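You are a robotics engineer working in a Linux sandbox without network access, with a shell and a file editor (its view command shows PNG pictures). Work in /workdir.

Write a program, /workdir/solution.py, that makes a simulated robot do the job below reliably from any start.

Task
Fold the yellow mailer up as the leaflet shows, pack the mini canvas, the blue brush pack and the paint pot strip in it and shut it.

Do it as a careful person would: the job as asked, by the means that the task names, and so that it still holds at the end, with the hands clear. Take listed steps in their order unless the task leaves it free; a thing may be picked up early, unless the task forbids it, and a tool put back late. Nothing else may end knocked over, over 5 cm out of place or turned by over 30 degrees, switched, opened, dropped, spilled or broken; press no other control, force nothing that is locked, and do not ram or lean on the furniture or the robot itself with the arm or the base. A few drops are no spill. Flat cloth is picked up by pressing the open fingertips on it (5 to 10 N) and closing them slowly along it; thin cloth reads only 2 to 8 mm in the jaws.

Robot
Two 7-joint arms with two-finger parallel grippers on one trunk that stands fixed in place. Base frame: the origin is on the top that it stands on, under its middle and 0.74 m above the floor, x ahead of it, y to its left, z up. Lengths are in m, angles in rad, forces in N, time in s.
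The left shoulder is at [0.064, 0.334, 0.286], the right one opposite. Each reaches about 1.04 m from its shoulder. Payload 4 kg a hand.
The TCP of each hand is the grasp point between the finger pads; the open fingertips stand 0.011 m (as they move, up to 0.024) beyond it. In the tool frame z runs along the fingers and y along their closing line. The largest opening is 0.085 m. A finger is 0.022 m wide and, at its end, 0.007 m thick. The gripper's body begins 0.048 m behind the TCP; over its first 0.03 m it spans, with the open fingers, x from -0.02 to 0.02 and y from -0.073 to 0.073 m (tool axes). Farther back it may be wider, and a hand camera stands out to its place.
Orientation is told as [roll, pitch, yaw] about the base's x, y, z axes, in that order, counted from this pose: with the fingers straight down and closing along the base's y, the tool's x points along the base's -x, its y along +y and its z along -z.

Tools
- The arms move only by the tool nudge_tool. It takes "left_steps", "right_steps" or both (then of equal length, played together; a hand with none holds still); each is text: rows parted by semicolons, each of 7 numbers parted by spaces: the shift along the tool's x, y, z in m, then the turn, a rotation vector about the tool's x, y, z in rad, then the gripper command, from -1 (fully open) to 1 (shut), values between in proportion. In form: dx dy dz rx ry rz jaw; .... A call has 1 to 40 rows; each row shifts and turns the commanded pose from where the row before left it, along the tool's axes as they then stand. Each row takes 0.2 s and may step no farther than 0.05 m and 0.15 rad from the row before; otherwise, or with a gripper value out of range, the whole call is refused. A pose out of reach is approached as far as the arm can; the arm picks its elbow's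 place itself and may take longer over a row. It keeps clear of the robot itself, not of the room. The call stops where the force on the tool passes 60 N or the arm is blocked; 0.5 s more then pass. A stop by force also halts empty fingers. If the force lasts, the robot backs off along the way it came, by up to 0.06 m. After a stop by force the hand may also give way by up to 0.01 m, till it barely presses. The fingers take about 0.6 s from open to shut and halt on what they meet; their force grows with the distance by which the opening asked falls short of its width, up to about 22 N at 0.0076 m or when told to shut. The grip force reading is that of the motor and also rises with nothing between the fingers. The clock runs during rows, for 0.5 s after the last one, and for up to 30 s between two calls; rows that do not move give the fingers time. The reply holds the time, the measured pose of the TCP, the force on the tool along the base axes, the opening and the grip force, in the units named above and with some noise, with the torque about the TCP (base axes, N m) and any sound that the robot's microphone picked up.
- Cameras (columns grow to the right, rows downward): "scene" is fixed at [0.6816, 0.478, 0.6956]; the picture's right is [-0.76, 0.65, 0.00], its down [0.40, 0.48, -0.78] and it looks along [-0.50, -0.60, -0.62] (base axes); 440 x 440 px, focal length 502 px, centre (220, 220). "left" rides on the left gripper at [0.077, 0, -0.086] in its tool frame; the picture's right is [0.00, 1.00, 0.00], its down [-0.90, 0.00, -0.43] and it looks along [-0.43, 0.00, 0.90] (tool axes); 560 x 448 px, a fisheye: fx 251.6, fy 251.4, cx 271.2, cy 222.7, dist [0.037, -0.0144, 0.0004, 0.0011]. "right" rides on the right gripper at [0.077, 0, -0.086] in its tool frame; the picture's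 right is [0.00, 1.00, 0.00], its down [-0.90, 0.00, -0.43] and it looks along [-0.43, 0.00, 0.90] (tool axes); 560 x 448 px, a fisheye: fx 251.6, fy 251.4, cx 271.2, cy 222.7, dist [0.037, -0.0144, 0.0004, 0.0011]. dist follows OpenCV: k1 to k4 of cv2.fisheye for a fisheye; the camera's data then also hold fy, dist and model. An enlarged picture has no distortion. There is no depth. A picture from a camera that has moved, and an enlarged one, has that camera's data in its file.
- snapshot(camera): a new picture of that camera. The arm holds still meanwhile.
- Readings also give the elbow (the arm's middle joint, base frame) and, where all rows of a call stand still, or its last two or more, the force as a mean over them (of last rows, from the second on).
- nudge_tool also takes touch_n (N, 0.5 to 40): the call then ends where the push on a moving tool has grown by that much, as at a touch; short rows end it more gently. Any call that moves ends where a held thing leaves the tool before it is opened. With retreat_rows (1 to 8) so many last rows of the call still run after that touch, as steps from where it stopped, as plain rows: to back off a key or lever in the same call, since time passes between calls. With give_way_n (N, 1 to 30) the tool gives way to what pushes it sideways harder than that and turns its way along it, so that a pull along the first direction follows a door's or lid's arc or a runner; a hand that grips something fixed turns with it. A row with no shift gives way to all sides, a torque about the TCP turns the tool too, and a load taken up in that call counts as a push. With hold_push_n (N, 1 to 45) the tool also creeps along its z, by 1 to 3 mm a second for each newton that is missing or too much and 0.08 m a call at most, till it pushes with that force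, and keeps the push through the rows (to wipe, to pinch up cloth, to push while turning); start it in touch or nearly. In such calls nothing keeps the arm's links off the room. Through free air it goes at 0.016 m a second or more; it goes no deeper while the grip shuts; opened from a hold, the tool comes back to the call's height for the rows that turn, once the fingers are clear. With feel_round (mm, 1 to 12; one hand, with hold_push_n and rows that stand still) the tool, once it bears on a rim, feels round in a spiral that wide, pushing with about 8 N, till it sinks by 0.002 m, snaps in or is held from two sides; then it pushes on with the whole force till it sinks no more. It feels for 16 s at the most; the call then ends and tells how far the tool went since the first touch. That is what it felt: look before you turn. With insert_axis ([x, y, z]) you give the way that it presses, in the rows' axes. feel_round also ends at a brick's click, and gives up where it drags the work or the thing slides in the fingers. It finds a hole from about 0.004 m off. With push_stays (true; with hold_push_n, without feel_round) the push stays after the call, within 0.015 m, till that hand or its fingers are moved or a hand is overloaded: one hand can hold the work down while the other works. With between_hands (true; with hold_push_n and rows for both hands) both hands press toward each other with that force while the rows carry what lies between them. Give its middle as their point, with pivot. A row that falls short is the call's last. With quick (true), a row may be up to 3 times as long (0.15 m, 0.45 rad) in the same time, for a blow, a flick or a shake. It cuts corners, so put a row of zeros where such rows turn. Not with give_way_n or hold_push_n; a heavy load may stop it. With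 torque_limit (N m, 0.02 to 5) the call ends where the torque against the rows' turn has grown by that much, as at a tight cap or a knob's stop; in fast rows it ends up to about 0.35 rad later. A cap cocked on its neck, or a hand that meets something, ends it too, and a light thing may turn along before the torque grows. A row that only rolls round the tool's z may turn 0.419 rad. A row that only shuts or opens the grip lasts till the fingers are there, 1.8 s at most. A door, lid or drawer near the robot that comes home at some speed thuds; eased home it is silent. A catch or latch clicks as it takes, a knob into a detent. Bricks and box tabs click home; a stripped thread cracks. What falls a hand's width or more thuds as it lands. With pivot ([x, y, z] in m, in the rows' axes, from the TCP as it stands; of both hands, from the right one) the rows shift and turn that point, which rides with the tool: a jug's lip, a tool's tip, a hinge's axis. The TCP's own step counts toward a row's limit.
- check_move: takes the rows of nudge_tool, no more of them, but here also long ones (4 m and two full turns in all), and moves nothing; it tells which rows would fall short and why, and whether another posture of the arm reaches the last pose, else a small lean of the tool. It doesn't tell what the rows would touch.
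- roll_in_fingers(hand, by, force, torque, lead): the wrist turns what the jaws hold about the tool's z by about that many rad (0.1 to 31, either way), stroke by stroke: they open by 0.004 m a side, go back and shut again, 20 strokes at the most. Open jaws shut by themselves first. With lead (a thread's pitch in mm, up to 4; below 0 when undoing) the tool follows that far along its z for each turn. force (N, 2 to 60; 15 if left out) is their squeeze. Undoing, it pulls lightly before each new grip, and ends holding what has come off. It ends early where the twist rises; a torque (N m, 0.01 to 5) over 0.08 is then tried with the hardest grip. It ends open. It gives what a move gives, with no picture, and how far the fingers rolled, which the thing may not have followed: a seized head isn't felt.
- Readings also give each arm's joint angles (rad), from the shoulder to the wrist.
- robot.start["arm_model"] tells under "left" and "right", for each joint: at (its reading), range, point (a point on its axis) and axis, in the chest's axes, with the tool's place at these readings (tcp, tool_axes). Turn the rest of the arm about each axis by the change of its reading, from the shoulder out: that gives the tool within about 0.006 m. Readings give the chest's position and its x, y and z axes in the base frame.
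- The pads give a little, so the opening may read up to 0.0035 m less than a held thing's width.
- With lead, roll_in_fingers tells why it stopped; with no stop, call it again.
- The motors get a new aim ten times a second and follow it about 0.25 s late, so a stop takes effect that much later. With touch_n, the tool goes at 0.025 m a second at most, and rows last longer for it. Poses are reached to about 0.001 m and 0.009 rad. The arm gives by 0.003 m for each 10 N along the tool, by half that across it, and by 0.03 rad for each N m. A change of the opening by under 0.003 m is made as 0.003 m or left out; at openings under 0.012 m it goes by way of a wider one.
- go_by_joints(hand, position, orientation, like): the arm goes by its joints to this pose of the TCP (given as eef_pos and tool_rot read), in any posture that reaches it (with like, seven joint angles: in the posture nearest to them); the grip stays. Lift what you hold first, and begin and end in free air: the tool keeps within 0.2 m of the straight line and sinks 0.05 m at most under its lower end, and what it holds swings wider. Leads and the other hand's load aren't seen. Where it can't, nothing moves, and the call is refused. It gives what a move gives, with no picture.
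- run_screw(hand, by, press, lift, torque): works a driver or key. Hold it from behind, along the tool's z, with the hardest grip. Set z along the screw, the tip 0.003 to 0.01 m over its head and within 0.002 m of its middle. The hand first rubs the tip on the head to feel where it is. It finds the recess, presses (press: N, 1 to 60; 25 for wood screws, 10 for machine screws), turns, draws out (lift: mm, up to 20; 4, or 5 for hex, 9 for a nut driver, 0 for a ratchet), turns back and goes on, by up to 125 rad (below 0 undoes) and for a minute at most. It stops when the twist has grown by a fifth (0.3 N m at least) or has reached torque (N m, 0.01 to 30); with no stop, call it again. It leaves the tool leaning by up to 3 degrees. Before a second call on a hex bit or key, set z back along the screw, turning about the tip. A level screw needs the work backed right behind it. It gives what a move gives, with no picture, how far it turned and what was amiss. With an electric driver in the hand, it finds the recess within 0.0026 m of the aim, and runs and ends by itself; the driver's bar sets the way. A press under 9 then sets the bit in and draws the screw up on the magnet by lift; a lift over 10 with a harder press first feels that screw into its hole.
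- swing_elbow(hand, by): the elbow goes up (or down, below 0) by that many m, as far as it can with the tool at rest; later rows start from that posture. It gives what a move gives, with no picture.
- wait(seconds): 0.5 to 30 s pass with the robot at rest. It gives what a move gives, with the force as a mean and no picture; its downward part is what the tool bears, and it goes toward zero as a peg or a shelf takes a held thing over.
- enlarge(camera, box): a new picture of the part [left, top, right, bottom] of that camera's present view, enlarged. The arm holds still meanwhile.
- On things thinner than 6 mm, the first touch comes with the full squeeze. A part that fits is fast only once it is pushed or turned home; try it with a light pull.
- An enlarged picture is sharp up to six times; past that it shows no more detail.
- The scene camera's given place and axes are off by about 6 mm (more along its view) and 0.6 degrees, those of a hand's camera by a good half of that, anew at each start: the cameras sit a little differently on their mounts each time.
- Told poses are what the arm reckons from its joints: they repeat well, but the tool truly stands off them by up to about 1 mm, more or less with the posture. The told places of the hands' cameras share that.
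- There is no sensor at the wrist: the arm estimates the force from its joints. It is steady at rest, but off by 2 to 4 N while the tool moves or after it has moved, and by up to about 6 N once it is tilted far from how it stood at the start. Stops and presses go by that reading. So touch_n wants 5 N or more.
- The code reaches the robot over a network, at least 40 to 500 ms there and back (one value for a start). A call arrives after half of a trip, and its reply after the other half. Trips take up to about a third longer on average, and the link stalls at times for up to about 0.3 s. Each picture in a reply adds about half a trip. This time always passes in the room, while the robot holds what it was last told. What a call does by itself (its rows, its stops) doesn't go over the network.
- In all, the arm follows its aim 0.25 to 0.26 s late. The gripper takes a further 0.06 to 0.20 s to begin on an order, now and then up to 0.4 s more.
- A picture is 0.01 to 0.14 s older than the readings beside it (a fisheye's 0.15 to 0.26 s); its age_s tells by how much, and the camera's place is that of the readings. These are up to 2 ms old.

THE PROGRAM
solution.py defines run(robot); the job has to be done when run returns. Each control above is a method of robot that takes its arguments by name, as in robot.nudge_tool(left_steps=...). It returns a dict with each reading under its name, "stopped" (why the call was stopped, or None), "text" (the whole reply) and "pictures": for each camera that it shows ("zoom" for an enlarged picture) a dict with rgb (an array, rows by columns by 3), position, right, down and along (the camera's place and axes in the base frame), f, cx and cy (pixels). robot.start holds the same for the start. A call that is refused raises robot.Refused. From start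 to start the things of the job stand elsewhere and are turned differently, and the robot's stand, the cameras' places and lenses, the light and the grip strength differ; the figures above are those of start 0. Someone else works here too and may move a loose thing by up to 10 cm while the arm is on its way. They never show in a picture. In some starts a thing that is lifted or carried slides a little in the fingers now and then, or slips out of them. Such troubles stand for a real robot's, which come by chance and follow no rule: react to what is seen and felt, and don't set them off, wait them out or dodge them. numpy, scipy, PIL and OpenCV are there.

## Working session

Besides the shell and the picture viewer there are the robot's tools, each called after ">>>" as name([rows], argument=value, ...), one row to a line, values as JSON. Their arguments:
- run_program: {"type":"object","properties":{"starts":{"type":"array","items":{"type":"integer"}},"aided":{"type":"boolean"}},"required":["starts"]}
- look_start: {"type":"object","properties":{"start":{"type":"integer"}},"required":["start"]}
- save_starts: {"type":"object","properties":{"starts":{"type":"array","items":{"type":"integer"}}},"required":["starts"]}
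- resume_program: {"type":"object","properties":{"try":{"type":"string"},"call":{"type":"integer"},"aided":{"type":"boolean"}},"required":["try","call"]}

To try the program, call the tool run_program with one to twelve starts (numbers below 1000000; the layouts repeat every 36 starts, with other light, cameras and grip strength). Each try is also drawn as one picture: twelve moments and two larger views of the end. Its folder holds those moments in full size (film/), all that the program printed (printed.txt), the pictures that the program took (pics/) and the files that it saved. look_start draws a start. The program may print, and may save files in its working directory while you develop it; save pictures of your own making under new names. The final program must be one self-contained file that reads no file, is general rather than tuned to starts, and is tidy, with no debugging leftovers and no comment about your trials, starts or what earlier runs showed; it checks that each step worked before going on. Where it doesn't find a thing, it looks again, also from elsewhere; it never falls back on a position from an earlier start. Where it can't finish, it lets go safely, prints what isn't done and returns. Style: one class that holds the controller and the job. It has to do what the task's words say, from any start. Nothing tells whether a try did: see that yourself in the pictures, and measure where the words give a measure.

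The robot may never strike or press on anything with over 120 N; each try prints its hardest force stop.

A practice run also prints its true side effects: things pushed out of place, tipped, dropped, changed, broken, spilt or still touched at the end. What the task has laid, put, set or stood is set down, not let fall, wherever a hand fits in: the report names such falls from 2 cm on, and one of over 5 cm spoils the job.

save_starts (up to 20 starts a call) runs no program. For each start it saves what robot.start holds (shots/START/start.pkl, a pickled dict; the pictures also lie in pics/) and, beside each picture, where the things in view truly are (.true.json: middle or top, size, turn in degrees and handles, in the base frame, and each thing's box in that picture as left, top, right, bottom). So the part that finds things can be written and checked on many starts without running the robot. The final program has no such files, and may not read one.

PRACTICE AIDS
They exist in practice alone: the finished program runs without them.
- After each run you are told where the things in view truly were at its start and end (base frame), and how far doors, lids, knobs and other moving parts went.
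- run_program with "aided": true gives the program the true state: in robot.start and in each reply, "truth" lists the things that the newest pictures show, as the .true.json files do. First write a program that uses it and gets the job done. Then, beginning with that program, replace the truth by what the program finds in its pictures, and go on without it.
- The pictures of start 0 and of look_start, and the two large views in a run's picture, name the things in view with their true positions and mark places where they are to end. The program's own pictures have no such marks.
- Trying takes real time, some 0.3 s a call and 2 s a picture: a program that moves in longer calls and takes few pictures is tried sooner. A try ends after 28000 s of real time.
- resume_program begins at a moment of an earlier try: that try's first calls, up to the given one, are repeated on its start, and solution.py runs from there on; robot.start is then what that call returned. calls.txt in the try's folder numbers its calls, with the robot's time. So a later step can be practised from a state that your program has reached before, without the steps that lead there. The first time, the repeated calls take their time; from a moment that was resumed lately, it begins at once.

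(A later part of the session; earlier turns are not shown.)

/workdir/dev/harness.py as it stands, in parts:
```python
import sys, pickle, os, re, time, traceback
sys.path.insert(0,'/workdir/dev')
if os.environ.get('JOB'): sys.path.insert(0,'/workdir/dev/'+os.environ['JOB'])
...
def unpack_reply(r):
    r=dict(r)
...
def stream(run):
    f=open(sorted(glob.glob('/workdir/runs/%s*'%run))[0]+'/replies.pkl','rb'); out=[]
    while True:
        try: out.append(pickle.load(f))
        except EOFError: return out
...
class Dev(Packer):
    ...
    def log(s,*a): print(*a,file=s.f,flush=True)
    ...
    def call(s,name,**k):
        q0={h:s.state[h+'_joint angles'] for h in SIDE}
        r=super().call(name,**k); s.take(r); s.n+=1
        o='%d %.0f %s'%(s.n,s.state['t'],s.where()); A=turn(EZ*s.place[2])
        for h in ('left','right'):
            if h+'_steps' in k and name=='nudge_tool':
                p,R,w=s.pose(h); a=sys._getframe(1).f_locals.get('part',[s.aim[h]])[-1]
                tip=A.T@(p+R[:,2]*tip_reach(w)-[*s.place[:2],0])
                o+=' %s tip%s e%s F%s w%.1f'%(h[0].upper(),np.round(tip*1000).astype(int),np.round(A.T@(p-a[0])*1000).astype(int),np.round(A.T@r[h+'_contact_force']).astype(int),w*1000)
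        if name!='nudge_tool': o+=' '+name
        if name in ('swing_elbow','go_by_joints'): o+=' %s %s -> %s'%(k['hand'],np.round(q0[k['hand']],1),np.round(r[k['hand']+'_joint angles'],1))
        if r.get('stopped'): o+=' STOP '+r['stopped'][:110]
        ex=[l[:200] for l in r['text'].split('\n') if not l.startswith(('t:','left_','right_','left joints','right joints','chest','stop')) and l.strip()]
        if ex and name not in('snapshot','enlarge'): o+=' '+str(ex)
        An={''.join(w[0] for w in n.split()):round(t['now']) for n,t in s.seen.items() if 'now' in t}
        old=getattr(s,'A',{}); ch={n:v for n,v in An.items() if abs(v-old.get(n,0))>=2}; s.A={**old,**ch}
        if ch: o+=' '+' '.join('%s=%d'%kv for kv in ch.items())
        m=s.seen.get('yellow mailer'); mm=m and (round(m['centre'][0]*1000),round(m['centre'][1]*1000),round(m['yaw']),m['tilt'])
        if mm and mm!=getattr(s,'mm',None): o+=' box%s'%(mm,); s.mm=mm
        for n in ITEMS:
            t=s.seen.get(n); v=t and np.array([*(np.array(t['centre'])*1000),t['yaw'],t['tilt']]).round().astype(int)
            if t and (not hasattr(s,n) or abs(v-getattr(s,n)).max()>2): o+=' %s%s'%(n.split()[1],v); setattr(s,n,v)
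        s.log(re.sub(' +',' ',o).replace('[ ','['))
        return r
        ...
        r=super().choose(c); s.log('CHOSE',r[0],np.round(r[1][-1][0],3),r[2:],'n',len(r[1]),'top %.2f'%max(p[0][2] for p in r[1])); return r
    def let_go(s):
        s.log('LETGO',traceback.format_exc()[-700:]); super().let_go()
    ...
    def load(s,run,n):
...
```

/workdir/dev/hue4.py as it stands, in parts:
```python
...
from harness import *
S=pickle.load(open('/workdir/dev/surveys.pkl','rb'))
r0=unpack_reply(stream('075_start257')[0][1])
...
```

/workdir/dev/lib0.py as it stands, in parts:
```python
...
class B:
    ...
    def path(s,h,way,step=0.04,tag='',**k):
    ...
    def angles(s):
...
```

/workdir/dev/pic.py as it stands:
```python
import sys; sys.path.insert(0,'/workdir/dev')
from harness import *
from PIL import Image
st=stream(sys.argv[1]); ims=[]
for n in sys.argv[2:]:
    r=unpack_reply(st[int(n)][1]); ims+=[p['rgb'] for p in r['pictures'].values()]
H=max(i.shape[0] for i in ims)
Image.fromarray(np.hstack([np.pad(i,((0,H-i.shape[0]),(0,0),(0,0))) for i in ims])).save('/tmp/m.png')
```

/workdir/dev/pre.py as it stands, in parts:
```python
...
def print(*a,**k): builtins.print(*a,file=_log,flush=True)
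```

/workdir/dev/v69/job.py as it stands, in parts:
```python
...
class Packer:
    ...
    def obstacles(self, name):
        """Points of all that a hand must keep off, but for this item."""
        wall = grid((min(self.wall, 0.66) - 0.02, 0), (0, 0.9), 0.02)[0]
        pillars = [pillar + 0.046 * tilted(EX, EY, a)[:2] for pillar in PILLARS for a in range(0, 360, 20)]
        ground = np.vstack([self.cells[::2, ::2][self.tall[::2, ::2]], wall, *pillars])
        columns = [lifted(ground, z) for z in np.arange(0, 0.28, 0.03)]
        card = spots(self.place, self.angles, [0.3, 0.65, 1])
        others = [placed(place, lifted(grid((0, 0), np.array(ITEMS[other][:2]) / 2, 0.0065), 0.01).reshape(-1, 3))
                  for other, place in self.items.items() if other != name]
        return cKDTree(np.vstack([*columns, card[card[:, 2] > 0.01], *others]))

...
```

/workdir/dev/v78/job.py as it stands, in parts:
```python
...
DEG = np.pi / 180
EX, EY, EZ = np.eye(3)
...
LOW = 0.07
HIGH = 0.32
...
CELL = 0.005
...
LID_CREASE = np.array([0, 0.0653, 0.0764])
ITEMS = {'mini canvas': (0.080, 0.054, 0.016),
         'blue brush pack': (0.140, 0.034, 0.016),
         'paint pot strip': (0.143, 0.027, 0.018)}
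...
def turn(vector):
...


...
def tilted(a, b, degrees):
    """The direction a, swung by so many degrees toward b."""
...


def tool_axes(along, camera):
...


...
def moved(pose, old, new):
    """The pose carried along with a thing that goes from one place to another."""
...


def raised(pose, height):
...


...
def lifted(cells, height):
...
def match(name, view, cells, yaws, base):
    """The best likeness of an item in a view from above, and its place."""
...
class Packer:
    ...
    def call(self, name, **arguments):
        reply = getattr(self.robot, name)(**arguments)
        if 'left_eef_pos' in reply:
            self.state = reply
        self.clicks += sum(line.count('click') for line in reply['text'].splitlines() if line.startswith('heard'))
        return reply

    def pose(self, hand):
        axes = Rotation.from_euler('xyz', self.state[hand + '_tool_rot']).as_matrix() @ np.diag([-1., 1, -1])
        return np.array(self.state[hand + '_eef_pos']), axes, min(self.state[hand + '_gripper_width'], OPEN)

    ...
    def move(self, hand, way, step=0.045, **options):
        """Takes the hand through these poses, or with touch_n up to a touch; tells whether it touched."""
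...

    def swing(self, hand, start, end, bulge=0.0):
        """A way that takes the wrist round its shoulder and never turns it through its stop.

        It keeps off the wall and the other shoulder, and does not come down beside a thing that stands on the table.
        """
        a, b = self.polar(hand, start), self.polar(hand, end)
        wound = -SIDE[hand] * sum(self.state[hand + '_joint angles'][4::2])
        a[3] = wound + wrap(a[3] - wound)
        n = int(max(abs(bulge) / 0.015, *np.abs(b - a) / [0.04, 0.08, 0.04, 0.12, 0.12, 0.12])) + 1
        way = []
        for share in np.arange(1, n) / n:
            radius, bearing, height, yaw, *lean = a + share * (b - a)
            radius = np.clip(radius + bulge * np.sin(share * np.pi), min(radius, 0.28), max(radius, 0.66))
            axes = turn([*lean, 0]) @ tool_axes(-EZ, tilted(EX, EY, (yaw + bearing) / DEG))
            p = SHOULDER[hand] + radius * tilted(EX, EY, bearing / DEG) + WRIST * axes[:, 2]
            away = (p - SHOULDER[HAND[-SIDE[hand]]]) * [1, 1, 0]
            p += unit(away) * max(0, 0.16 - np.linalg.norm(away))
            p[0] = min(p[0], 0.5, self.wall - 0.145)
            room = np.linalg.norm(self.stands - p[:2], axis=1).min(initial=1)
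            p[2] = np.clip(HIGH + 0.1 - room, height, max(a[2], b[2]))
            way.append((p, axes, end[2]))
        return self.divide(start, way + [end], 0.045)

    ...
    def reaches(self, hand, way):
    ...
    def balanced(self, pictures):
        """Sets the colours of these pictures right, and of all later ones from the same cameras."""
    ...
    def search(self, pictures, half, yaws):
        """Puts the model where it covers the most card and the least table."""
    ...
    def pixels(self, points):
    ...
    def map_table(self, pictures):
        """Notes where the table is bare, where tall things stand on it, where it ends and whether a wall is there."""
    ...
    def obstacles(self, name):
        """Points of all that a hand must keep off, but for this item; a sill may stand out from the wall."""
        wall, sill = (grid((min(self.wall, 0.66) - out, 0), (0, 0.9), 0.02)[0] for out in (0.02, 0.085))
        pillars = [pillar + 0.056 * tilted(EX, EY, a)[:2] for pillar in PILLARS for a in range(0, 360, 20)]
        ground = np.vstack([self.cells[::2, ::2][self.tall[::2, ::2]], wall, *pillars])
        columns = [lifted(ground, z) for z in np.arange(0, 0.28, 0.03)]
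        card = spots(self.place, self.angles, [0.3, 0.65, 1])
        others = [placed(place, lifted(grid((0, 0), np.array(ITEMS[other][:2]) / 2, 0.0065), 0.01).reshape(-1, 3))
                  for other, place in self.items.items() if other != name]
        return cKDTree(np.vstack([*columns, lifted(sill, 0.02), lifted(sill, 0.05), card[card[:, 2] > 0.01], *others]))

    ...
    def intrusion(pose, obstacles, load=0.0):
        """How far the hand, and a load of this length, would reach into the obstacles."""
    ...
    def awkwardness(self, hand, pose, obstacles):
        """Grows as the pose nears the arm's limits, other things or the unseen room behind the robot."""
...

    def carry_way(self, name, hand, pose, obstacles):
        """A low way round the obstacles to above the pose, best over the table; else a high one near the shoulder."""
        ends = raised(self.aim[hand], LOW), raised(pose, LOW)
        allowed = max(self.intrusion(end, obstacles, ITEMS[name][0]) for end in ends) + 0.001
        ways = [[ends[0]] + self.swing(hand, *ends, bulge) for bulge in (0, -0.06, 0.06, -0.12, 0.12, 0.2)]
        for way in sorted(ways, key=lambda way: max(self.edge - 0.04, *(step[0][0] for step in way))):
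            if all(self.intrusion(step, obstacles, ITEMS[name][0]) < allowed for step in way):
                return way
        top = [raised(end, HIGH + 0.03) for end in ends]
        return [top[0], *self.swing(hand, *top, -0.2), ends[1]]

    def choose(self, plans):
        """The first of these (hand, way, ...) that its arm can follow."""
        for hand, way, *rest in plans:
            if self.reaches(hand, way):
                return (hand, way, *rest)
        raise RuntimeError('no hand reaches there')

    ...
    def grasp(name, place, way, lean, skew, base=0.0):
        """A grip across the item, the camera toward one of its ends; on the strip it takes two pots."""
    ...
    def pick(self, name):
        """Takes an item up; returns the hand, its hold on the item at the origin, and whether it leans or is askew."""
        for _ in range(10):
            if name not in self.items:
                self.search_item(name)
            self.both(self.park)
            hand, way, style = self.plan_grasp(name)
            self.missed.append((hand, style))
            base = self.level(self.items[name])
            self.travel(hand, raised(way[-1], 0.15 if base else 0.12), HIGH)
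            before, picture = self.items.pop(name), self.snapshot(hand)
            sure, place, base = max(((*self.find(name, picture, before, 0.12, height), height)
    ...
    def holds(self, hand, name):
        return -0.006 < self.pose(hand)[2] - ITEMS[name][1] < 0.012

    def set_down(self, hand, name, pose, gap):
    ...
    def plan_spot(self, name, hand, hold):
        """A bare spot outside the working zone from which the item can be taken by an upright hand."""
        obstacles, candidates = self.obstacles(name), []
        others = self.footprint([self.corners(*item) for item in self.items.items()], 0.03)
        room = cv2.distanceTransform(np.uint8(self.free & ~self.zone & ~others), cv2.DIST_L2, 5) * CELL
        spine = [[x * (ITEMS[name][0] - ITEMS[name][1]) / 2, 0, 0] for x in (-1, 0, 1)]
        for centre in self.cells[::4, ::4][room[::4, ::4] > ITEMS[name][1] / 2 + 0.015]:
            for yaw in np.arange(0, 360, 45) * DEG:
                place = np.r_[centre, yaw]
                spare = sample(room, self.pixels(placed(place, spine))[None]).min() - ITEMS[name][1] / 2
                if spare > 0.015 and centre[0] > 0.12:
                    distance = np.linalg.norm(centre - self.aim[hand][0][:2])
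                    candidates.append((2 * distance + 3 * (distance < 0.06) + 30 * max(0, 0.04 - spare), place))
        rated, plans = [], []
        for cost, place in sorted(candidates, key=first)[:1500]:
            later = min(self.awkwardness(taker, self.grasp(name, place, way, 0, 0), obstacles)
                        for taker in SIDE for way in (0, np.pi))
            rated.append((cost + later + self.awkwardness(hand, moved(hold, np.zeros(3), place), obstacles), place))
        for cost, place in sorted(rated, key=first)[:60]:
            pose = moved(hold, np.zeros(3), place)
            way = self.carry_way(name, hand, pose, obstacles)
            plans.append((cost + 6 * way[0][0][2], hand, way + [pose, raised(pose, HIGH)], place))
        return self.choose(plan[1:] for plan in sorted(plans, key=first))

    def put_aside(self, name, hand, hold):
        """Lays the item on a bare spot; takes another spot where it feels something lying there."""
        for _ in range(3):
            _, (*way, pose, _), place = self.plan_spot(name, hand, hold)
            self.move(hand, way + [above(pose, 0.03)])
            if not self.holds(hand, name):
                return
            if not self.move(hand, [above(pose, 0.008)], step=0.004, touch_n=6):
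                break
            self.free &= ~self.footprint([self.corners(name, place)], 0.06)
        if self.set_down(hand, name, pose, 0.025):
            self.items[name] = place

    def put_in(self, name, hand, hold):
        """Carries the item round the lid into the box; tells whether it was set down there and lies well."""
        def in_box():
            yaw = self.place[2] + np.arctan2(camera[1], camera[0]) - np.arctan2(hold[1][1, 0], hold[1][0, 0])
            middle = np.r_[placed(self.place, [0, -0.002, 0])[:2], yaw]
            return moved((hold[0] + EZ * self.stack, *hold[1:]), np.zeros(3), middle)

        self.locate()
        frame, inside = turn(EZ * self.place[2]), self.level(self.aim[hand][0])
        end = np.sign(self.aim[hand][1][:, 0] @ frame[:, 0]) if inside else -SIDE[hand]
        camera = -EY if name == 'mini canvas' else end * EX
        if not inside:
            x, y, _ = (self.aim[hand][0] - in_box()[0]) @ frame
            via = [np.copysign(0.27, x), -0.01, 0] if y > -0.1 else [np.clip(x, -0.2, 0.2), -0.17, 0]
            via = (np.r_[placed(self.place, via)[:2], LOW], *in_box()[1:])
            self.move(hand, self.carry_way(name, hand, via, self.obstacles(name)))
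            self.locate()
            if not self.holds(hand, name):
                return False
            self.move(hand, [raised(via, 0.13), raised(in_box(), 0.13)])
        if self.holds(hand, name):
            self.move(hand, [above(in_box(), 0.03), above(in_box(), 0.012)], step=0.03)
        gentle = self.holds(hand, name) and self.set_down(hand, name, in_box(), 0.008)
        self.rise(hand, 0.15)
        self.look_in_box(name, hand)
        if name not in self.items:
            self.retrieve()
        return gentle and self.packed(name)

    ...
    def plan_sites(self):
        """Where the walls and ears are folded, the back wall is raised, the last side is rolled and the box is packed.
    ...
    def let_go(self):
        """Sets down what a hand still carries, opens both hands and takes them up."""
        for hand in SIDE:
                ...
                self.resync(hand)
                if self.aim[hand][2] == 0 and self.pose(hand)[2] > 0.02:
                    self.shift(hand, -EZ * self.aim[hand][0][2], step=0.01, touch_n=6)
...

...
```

```bash
cd /workdir; sed -n 605,649p runs/078_start305/log.txt | grep -v -e "snapshot$" -e "enlarge$" | cut -c1-260; python dev/pic.py 078_start305 531; cat runs/078_start305/printed.txt
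```

```text
499 964 pick<stow L tip[726 -2 23] e[-1 0 0] F[-3 1 -2] w25.7 pot[301 472 29 90 0]
FIT put_in<stow<attempt 328 [ 0.7 -0.4  0.3] 
503 968 put_in<stow L tip[685 -24 326] e[302 -32 0] F[-2 2 -1] w0.0 STOP stopped in row 12 (left hand): the held thing left the tool; the commanded pose is now the measured one ['heard: thud, thud'] pot[326 473 13 47 82]
504 976 put_in<stow L tip[270 -9 85] e[0 1 0] F[-3 0 0] w0.0
505 977 put_in<stow L tip[270 -9 45] e[0 1 -1] F[-2 0 0] w0.0
FIT put_in<stow<attempt 319 [ 0.6 -0.5  0.3] 
509 980 rise<hover L tip[271 -9 296] e[1 1 0] F[-3 0 0] w0.0
510 985 hover<park L tip[759 -53 312] e[-1 -1 3] F[-2 0 -1] w85.0
511 988 hover<search_item R tip[0 -39 309] e[0 1 0] F[-2 -1 -1] w84.7
512 990 unwind<hover go_by_joints right [-0.3 -0. -0.6 1.8 0. 1.3 -0.3] -> [-0.3 -0. -0.6 1.8 -0. 1.3 -0.3]
FIT look_in_box<search_item<pick 444 [ 0.9 -0.7  0.2] 
FIND paint pot strip 0.81 [ 340. -192.    0.] [  14. -665.  -47.]
516 995 hover<park R tip[-280 -48 310] e[0 0 1] F[2 -1 -1] w84.7
517 997 hover<views L tip[860 100 308] e[0 2 -1] F[-3 -1 0] w85.0
519 1003 hover<views L tip[412 -62 309] e[2 -3 0] F[-3 -1 0] w85.0
520 1006 unwind<hover go_by_joints left [0. 0.1 -0.5 1.7 0.1 1.3 -0.5] -> [0.3 0.1 -0.2 1.7 0. 1.3 -0.5]
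522 1010 hover<park L tip[761 -51 309] e[1 0 0] F[-3 1 -2] w85.0
523 1012 hover<views R tip[-379 103 308] e[0 0 0] F[0 0 0] w84.7
525 1017 hover<views R tip[69 -61 309] e[-1 -2 0] F[0 -1 -2] w84.7
526 1019 unwind<hover go_by_joints right [-0. 0.1 -0.6 1.7 0.1 1.3 -0.6] -> [0.4 0.1 -0.1 1.7 0. 1.3 -0.5]
528 1023 hover<park R tip[-281 -47 310] e[-1 0 1] F[0 -1 -1] w84.7
FIND paint pot strip 1.25 [325. 474.  46.] [-1.  1. -2.]
FIND paint pot strip 1.26 [326. 469.  47.] [ 1. -4.  0.]
529 1023 reaches<choose check_move ['every row is in reach']
CHOSE left [0.336 0.48  0.027] ((3.141592653589793, 0, 0),) n 23 top 0.32
530 1036 pick<stow L tip[720 -37 100] e[0 0 0] F[-2 0 0] w57.1
FIND paint pot strip 1.29 [326. 471.  47.] [ 1. -2.  0.]
532 1038 pick<stow L tip[722 -36 29] e[0 1 0] F[-1 1 -1] w57.1
533 1040 pick<stow L tip[721 -36 7] e[0 1 0] F[-2 1 0] w57.1
534 1041 grip<pick L tip[721 -36 3] e[0 1 0] F[-2 1 0] w18.0 pot[327 472 14 47 91]
535 1043 grip<pick L tip[721 -36 7] e[0 1 0] F[-2 1 0] w57.1 pot[329 471 13 47 82]
```

View /tmp/m.png

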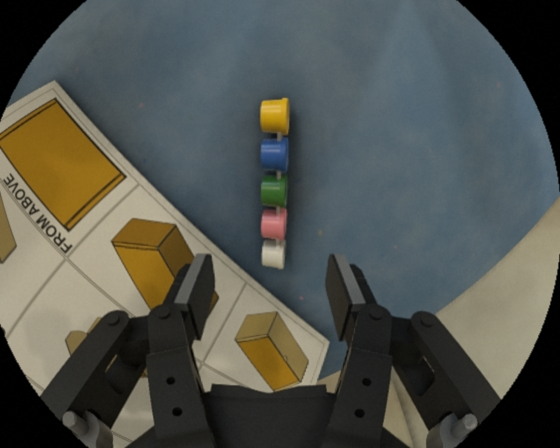

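```bash
cd /workdir; cat > dev/high.py <<'E'
import sys; sys.path.insert(0,'/workdir/dev')
from harness import *
for d in sorted(sum((glob.glob('/workdir/runs/%s*'%p) for p in sys.argv[1:]),[])):
    st=stream(os.path.basename(d)); last=st[0][1]; out=[]; n_low=0; slips=[]
    L={int(l.split()[0]):l for l in open(d+'/log.txt') if re.match(r'\d+ \d+ ',l)}
    for n,x in enumerate(st[1:],1):
        if x[0]=='nudge_tool' and re.search(r' put_(in|aside)',L.get(n,'')):
            h='left' if 'left_steps' in x[2] else 'right'
            if last[h+'_gripper_width']>0.015 and x[2][h+'_steps'].endswith('1.000'):
                R=Rotation.from_euler('xyz',last[h+'_tool_rot']).as_matrix()@np.diag([-1.,1,-1]); p=np.array(last[h+'_eef_pos']); p0=p.copy(); top=p[2]
                for row in x[2][h+'_steps'].split(';'):
                    v=np.array(row.split(),float); p=p+R@v[:3]; R=R@turn(v[3:6]); top=max(top,p[2])
                if top>0.25 and p0[2]<0.1: out.append('%d %s %s%s->%s'%(n,L[n].split()[2][:8],h[0],np.round(p0[:2],2),np.round(p[:2],2)))
                if 'left the tool' in (x[1]['stopped'] or ''): slips.append((n,round(x[1][h+'_eef_pos'][2],2),re.search(r'row \d+',x[1]['stopped']).group(0)))
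        if 'left_eef_pos' in x[1]: last=x[1]
    s=int(d.split('start')[1]); 
    if out or slips: print(os.path.basename(d),s%36,*out,'SLIP' if slips else '',*slips)
E
python dev/high.py 069 070 075 078
```

```text
069_start221 5 45 put_asid l[ 0.23 -0.15]->[0.16 0.6 ] 67 put_asid l[ 0.03 -0.16]->[0.31 0.67] 433 put_in<p l[0.12 0.63]->[0.31 0.03] 472 put_in<p l[0.12 0.62]->[0.31 0.03] 495 put_in<p l[0.29 0.7 ]->[0.31 0.03] 
069_start222 6 77 put_asid l[ 0.21 -0.17]->[0.19 0.58] 422 put_in<p l[0.1 0.7]->[0.31 0.03] 445 put_in<p l[0.17 0.58]->[0.31 0.03] 
069_start229 13 43 put_asid l[ 0.24 -0.25]->[0.24 0.55] 411 put_in<p l[0.2  0.57]->[0.31 0.03] 434 put_in<p l[0.04 0.64]->[0.31 0.03] 492 put_in<p l[0.54 0.36]->[0.42 0.08] SLIP (434, 0.35, 'row 36')
069_start230 14 113 put_asid l[ 0.03 -0.15]->[0.22 0.56] 406 put_asid l[0.17 0.43]->[0.24 0.23] 447 put_in<p l[0.12 0.6 ]->[0.31 0.03] SLIP (447, 0.23, 'row 40') (502, 0.11, 'row 7')
069_start231 15 46 put_asid l[ 0.26 -0.2 ]->[0.2  0.58] 68 put_asid l[ 0.1  -0.18]->[0.28 0.71] 405 put_in<p l[0.12 0.65]->[0.31 0.03] 429 put_in<p l[0.24 0.53]->[0.31 0.03] 451 put_in<p l[0.28 0.71]->[0.31 0.03] 
069_start233 17 67 put_asid l[ 0.05 -0.17]->[0.3  0.49] 487 put_in<p l[0.16 0.64]->[0.34 0.32] 510 put_in<p l[0.3 0.5]->[0.29 0.14] 
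069_start237 21 93 put_asid l[ 0.02 -0.14]->[0.22 0.56] 452 put_in<p l[0.04 0.64]->[0.31 0.03] 475 put_in<p l[0.21 0.58]->[0.31 0.03] 
075_start253 1 SLIP (297, 0.07, 'row 12')
075_start256 4 448 put_in<s l[0.21 0.65]->[0.31 0.03] 
075_start257 5 45 put_asid l[ 0.23 -0.15]->[0.16 0.6 ] 67 put_asid l[ 0.03 -0.16]->[0.31 0.68] 
075_start258 6 79 put_asid l[ 0.2  -0.17]->[0.19 0.58] 
075_start266 14 97 put_asid l[ 0.03 -0.15]->[0.22 0.56] 396 put_asid l[0.17 0.43]->[0.24 0.23] 439 put_in<s l[0.12 0.6 ]->[0.31 0.03] 
075_start273 21 54 put_asid l[ 0.24 -0.2 ]->[0.2  0.57] 77 put_asid l[ 0.02 -0.14]->[0.28 0.61] 434 put_in<s l[0.2  0.57]->[0.31 0.03] 458 put_in<s l[0.04 0.64]->[0.31 0.03] 483 put_in<s l[0.18 0.74]->[0.31 0.03] 516 put_in<s l[0.17 0.7 ]->[0.31 0.03] SLIP (483, 0.2, 'row 4')
078_start257 5 45 put_asid l[ 0.23 -0.15]->[0.16 0.6 ] 67 put_asid l[ 0.03 -0.16]->[0.31 0.67] 429 put_in<s l[0.12 0.64]->[0.31 0.03] 469 put_in<s l[0.14 0.61]->[0.31 0.03] 494 put_in<s l[0.29 0.71]->[0.3  0.03] 
078_start258 6 76 put_asid l[ 0.2  -0.17]->[0.19 0.58] 418 put_in<s l[0.09 0.7 ]->[0.31 0.03] 443 put_in<s l[0.17 0.58]->[0.31 0.03] 
078_start288 0 SLIP (393, 0.07, 'row 19')
078_start301 13 44 put_asid l[ 0.24 -0.25]->[0.24 0.56] 66 put_asid l[ 0.11 -0.17]->[0.24 0.72] 417 put_in<s l[0.22 0.58]->[0.31 0.03] 441 put_in<s l[0.04 0.65]->[0.31 0.03] 466 put_in<s l[0.21 0.75]->[0.31 0.03] 
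078_start303 15 60 put_asid l[ 0.25 -0.27]->[0.25 0.54] 82 put_asid l[ 0.1  -0.18]->[0.28 0.71] 437 put_in<s l[0.12 0.66]->[0.31 0.03] 463 put_in<s l[0.24 0.53]->[0.31 0.03] 487 put_in<s l[0.28 0.71]->[0.31 0.03] 
078_start305 17 45 put_asid r[ 0.31 -0.28]->[ 0.37 -0.39] 67 put_asid l[ 0.05 -0.18]->[0.3  0.49] 478 put_in<s l[0.16 0.63]->[0.34 0.32] 503 put_in<s l[0.3  0.49]->[0.29 0.14] SLIP (503, 0.35, 'row 12')
```

```bash
cd /workdir; cat > dev/maps.py <<'E'
import sys; sys.path.insert(0,'/workdir/dev')
from harness import *
from PIL import Image
S=pickle.load(open('/workdir/dev/surveys.pkl','rb'))
r0=unpack_reply(stream('075_start257')[0][1])
class R: start=r0
ims=[];M={}
for st in '256 257 258 229 230 231 233 237 249'.split():
    place,pics=S[st]; s=Packer(R); P=s.balanced([dict(p,rgb=cv2.imdecode(p['rgb'],1)) for p in pics]); s.place=place
    s.map_table(P[:8]); s.plan_sites(); M[st]={a:getattr(s,a) for a in ('free','tall','stands','wall','edge','sites','dock')}
    im=np.zeros((*s.free.shape,3),np.uint8); im[s.free]=(60,80,120); im[s.tall]=(220,220,220)
    im=np.ascontiguousarray(im)
    for r in (0.056,0.26): cv2.circle(im,tuple(int(v) for v in s.pixels(np.array([[0.064,0.334]]))[0]),int(r/CELL),(255,0,0),1)
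    im=im[30:,190:][::-1,::-1].copy(); cv2.putText(im,str(int(st)%36),(5,15),0,0.5,(0,255,0)); ims.append(im)
pickle.dump(M,open('/workdir/dev/maps.pkl','wb'))
Image.fromarray(np.vstack([np.hstack(ims[:5]),np.hstack(ims[5:]+[ims[0]*0])])).save('/tmp/m.png')
print([ (t['name'],t.get('size')) for t in r0['truth'] if 'leaflet' in t['name']])
E
python dev/maps.py
```

```text
[('leaflet', [0.42, 0.193, 0.265])]
```

View /tmp/m.png

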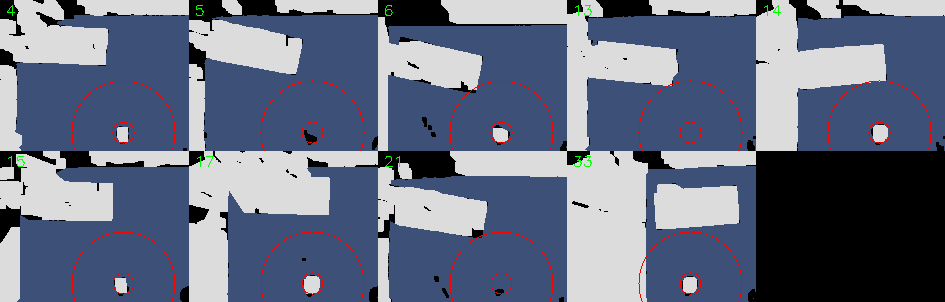

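```bash
cd /workdir; grep -h "put_in.*out of reach\|put_aside.*out of reach" runs/069*/log.txt runs/07[058]*/log.txt | cut -c1-200 | head -5; python - <<'E'
p='dev/job.py'; s=open(p).read()
def rep(a,b):
    global s
    assert s.count(a)==1,a
    s=s.replace(a,b)
rep('''    def swing(self, hand, start, end, bulge=0.0):
        """A way that takes the wrist round its shoulder and never turns it through its stop.

        It keeps off the wall and the other shoulder, and does not come down beside a thing that stands on the table.
''','''    def swing(self, hand, start, end, bulge=0.0, inward=0.0, twist=0.0):
        """A way that takes the wrist round its shoulder and never turns it through its stop.

        It keeps off the wall and the other shoulder, and does not come down beside a thing that stands on the table.
        Midway the wrist is farther out by `bulge`, and the hand leans inward and is twisted by the other two.
''')
rep('''        n = int(max(abs(bulge) / 0.015, *np.abs(b - a) / [0.04, 0.08, 0.04, 0.12, 0.12, 0.12])) + 1
''','''        n = int(max(abs(bulge) / 0.015, inward / 0.02, *np.abs(b - a) / [0.04, 0.08, 0.04, 0.12, 0.12, 0.12])) + 1
''')
rep('''            radius = np.clip(radius + bulge * np.sin(share * np.pi), min(radius, 0.28), max(radius, 0.66))
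            axes = turn([*lean, 0]) @ tool_axes(-EZ, tilted(EX, EY, (yaw + bearing) / DEG))
''','''            hump, flat = np.minimum(1, np.sin(share * np.pi) * np.array([1, 1.6]))
            radius = np.clip(radius + bulge * hump, min(radius, 0.28), max(radius, 0.66))
            axes = turn([*lean, 0]) @ tool_axes(-EZ, tilted(EX, EY, (yaw + twist * flat + bearing) / DEG))
            axes = turn(inward * flat * tilted(EY, -EX, bearing / DEG)) @ axes
''')
rep('''            p[2] = np.clip(HIGH + 0.1 - room, height, max(a[2], b[2]))
''','''            p[2] = np.clip(HIGH + 0.1 - room, height, max(a[2], b[2])) + 0.03 * inward * flat
''')
old=s[s.index('    def carry_way('):s.index('    def choose(')]
rep(old,'''    def low_ways(self, name, hand, pose, obstacles):
        """Ways round the obstacles to above the pose: plain ones, best over the table, then some that lean past."""
        ends = raised(self.aim[hand], LOW), raised(pose, LOW)
        allowed = max(self.intrusion(end, obstacles, ITEMS[name][0]) for end in ends) + 0.001
        plain = sorted((self.swing(hand, *ends, bulge) for bulge in (0, -0.06, 0.06, -0.12, 0.12, 0.2)),
                       key=lambda way: max(self.edge - 0.04, *(step[0][0] for step in way)))
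        leaning = (self.swing(hand, *ends, bulge, inward * DEG, twist * DEG)
                   for twist in (0, -45, 45, -90, 90) for inward in (15, 25) for bulge in (-0.25, -0.08))
        return ([ends[0]] + way for way in itertools.chain(plain, leaning)
                if all(self.intrusion(step, obstacles, ITEMS[name][0]) < allowed for step in way))

    def high_way(self, hand, pose):
        top = [raised(end, HIGH + 0.03) for end in (self.aim[hand], pose)]
        return [top[0], *self.swing(hand, *top, -0.2), raised(pose, LOW)]

''')
rep('''        rated, plans = [], []
        for cost, place in sorted(candidates, key=first)[:1500]:
            later = min(self.awkwardness(taker, self.grasp(name, place, way, 0, 0), obstacles)
                        for taker in SIDE for way in (0, np.pi))
            rated.append((cost + later + self.awkwardness(hand, moved(hold, np.zeros(3), place), obstacles), place))
        for cost, place in sorted(rated, key=first)[:60]:
            pose = moved(hold, np.zeros(3), place)
            way = self.carry_way(name, hand, pose, obstacles)
            plans.append((cost + 6 * way[0][0][2], hand, way + [pose, raised(pose, HIGH)], place))
        return self.choose(plan[1:] for plan in sorted(plans, key=first))
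''','''        plans = []
        for cost, place in sorted(candidates, key=first)[:1500]:
            pose = moved(hold, np.zeros(3), place)
            cost += self.awkwardness(hand, pose, obstacles)
            cost += min(self.awkwardness(taker, self.grasp(name, place, way, 0, 0), obstacles)
                        for taker in SIDE for way in (0, np.pi))
            plans += [(cost, True, pose, place), (cost + 1.7, False, pose, place)]
        return self.choose((hand, way + [pose, raised(pose, HIGH)], place)
                           for _, low, pose, place in sorted(plans, key=first)[:60] + [
                               plan for plan in sorted(plans, key=first) if not plan[1]][:60]
                           for way in (self.low_ways(name, hand, pose, obstacles) if low else [self.high_way(hand, pose)]))
''')
rep('''            self.move(hand, self.carry_way(name, hand, via, self.obstacles(name)))
''','''            ways = (way for way in self.low_ways(name, hand, via, self.obstacles(name)) if self.reaches(hand, way))
            self.move(hand, next(ways, self.high_way(hand, via)))
''')
rep('''        ground = np.vstack([self.cells[::2, ::2][self.tall[::2, ::2]], wall, *pillars])
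        columns = [lifted(ground, z) for z in np.arange(0, 0.28, 0.03)]
''','''        ground = np.vstack([self.cells[::2, ::2][self.tall[::2, ::2]], wall, *pillars])
        slope = 0.3 * (cKDTree(self.stands).query(ground)[0] == 0)
        columns = [lifted(ground, z) + np.outer(slope * z, EX) for z in np.arange(0, 0.28, 0.03)]
''')
rep('''        """Points of all that a hand must keep off, but for this item; a sill may stand out from the wall."""
''','''        """Points of all that a hand must keep off, but for this item.

        A sill may stand out from the wall, and the leaflet's stand slopes away from the robot.
        """
''')
open(p,'w').write(s)
E
python - <<'E'
from scipy.spatial import cKDTree; import numpy as np
print(cKDTree(np.zeros((0,2))).query(np.ones((3,2))))
E
cat > dev/lowway.py <<'E'
import sys; sys.path.insert(0,'/workdir/dev')
from harness import *
import itertools
# replays the recorded high carries against the new planner
M=pickle.load(open('/workdir/dev/maps.pkl','rb')); lay={int(k)%36:v for k,v in M.items()}
for d in sorted(sum((glob.glob('/workdir/runs/%s*'%p) for p in sys.argv[1:]),[])):
    k=int(d.split('start')[1])%36
    if k not in lay: continue
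    st=stream(os.path.basename(d)); last=st[0][1]
    L={int(l.split()[0]):l for l in open(d+'/log.txt') if re.match(r'\d+ \d+ ',l)}
    for n,x in enumerate(st[1:],1):
        if x[0]=='nudge_tool' and re.search(r' put_(in|aside)',L.get(n,'')):
            h='left' if 'left_steps' in x[2] else 'right'
            if last[h+'_gripper_width']>0.015 and x[2][h+'_steps'].endswith('1.000') and last[h+'_eef_pos'][2]<0.1:
                class Rb: start=last
                s=Packer(Rb); s.__dict__.update(lay[k]); p,R,w=s.aim[h]; top=0
                for y in (x,st[n+1]):
                    if y is x or len(x[2][h+'_steps'].split(';'))==40:
                        for row in y[2][h+'_steps'].split(';'):
                            v=np.array(row.split(),float); p=p+R@v[:3]; R=R@turn(v[3:6]); top=max(top,p[2])
                if top>0.25:
                    s.place=np.array([0.3,-0.24,np.pi/2]); 
                    if 'put_in' in L[n] or n>300: s.angles.update({'back':90,'front':90,('outer',1):90,('outer',-1):90,('top',1):90,('inner',1):90,('top',-1):90,('inner',-1):90})
                    name='mini canvas' if w>0.045 else 'paint pot strip'
                    calls=[]; sw=s.swing
                    s.swing=lambda *a: (calls.append(a[3:]),sw(*a))[1]
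                    t=time.time(); way=next(s.low_ways(name,h,(p,R,0),s.obstacles(name)),None)
                    print(k,n,name[:5],np.round(s.aim[h][0][:2],2),np.round(p[:2],2),'NONE' if way is None else ('plain' if len(calls)==6 else np.round(np.array(calls[-1])/[1,DEG,DEG],2)),'%.1fs'%(time.time()-t))
        if 'left_eef_pos' in x[1]: last=x[1]
E
python dev/lowway.py 075 078
```

```text
(array([inf, inf, inf]), array([0, 0, 0]))Traceback (most recent call last):
  File "/workdir/dev/lowway.py", line 19, in <module>
    for row in y[2][h+'_steps'].split(';'):
               ~~~~^^^^^^^^^^^^
KeyError: 'left_steps'
```

```bash
cd /workdir; sed -i "s/if y is x or len(x\[2\]\[h+'_steps'\].split(';'))==40:/if y is x or len(x[2][h+'_steps'].split(';'))==40 and h+'_steps' in y[2]:/" dev/lowway.py; python dev/lowway.py 075 078
```

```text
4 448 paint [0.21 0.65] [0.31 0.03] [-0.25 15.    0.  ] 0.1s
5 45 mini  [ 0.23 -0.15] [0.12 0.64] [-0.25 15.    0.  ] 0.2s
5 67 paint [ 0.03 -0.16] [0.29 0.71] [-0.25 15.   90.  ] 0.4s
6 79 paint [ 0.2  -0.17] [0.17 0.58] [ -0.25  25.   -90.  ] 0.4s
14 97 paint [ 0.03 -0.15] [0.12 0.6 ] [ -0.08  25.   -90.  ] 0.6s
14 396 paint [0.17 0.43] [0.24 0.23] NONE 0.2s
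14 439 paint [0.12 0.6 ] [0.31 0.03] [ -0.25  25.   -45.  ] 0.3s
21 54 mini  [ 0.24 -0.2 ] [0.2  0.58] NONE 0.4s
21 77 paint [ 0.02 -0.14] [0.18 0.74] NONE 0.5s
21 434 mini  [0.2  0.57] [0.31 0.03] [-0.25 25.    0.  ] 0.2s
21 458 paint [0.04 0.64] [0.31 0.03] [-0.25 15.    0.  ] 0.2s
21 483 paint [0.18 0.74] [0.18 0.74] plain 0.1s
21 516 paint [0.17 0.7 ] [0.31 0.03] [ -0.25  15.   -45.  ] 0.2s
5 45 mini  [ 0.23 -0.15] [0.12 0.64] [-0.25 15.    0.  ] 0.2s
5 67 paint [ 0.03 -0.16] [0.29 0.71] [-0.25 15.    0.  ] 0.2s
5 429 mini  [0.12 0.64] [0.31 0.03] [-0.25 15.    0.  ] 0.1s
5 469 paint [0.14 0.61] [0.31 0.03] [-0.25 15.    0.  ] 0.1s
5 494 paint [0.29 0.71] [0.3  0.03] [-0.25 15.    0.  ] 0.1s
6 76 paint [ 0.2  -0.17] [0.17 0.58] [ -0.25  25.   -90.  ] 0.4s
6 418 paint [0.09 0.7 ] [0.31 0.03] [ -0.25  25.   -45.  ] 0.3s
6 443 paint [0.17 0.58] [0.31 0.03] [ -0.25  25.   -45.  ] 0.2s
13 44 mini  [ 0.24 -0.25] [0.22 0.58] NONE 0.4s
13 66 paint [ 0.11 -0.17] [0.21 0.75] [-0.25 25.   90.  ] 0.5s
13 417 mini  [0.22 0.58] [0.31 0.03] [-0.25 25.   45.  ] 0.2s
13 441 paint [0.04 0.65] [0.31 0.03] [ -0.25  25.   -90.  ] 0.4s
13 466 paint [0.21 0.75] [0.31 0.03] [ -0.25  25.   -45.  ] 0.2s
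15 60 mini  [ 0.25 -0.27] [0.12 0.66] [-0.25 15.    0.  ] 0.2s
15 82 paint [ 0.1  -0.18] [0.28 0.71] [-0.25 15.    0.  ] 0.1s
15 437 mini  [0.12 0.66] [0.31 0.03] [-0.25 15.    0.  ] 0.1s
15 463 paint [0.24 0.53] [0.31 0.03] [-0.25 15.    0.  ] 0.1s
15 487 paint [0.28 0.71] [0.31 0.03] [-0.25 15.    0.  ] 0.1s
17 45 mini  [ 0.31 -0.28] [ 0.53 -0.5 ] [-0.25 15.    0.  ] 0.2s
17 67 paint [ 0.05 -0.18] [0.3  0.49] plain 0.1s
17 478 paint [0.16 0.63] [0.31 0.03] [-0.25 15.    0.  ] 0.2s
17 503 paint [0.3  0.49] [0.01 0.45] plain 0.1s
```

```bash
cd /workdir; python - <<'E'
p='dev/job.py'; s=open(p).read()
def rep(a,b):
    global s
    assert s.count(a)==1,a
    s=s.replace(a,b)
old=s[s.index("            plans += [(cost, True"):s.index("    def put_aside(")]
rep(old,'''            plans.append((cost, pose, place))
        plans = sorted(plans, key=first)[:60]
        low = ((way, pose, place) for cost, pose, place in plans if cost < plans[0][0] + 2
               for way in itertools.islice(self.low_ways(name, hand, pose, obstacles), 2))
        high = ((self.high_way(hand, pose), pose, place) for _, pose, place in plans)
        return self.choose((hand, way + [pose, raised(pose, HIGH)], place)
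                           for way, pose, place in itertools.chain(low, high))

''')
rep('''        return -0.006 < self.pose(hand)[2] - ITEMS[name][1] < 0.012
''','''        """Whether the jaws stand as wide as the item; the strip may have rolled on its side."""
        _, width, height = ITEMS[name]
        return (height - 0.003 if name == 'paint pot strip' else width - 0.006) < self.pose(hand)[2] < width + 0.012
''')
rep("self.pose(hand)[2] > 0.02:","self.pose(hand)[2] > 0.015:")
rep('''        for _ in range(10):
            if name not in self.items:''','''        for _ in range(12 - len(self.missed)):
            if name not in self.items:''')
open(p,'w').write(s)
E
awk 'length>120' dev/job.py; python -m pyflakes dev/job.py 2>&1 | head; mkdir -p dev/v79; cp dev/job.py dev/v79/job.py; sed -i 's/^    def let_go(s):/    def swing(s,hand,start,end,*a):\n        s.last_swing=a; return super().swing(hand,start,end,*a)\n    def reaches(s,hand,way):\n        r=super().reaches(hand,way)\n        if len(getattr(s,"last_swing",()))>1: s.log("LEANING",r,np.round(s.last_swing,2))\n        return r\n    def let_go(s):/' dev/harness.py
```

```text
python3.13: No module named pyflakes
```

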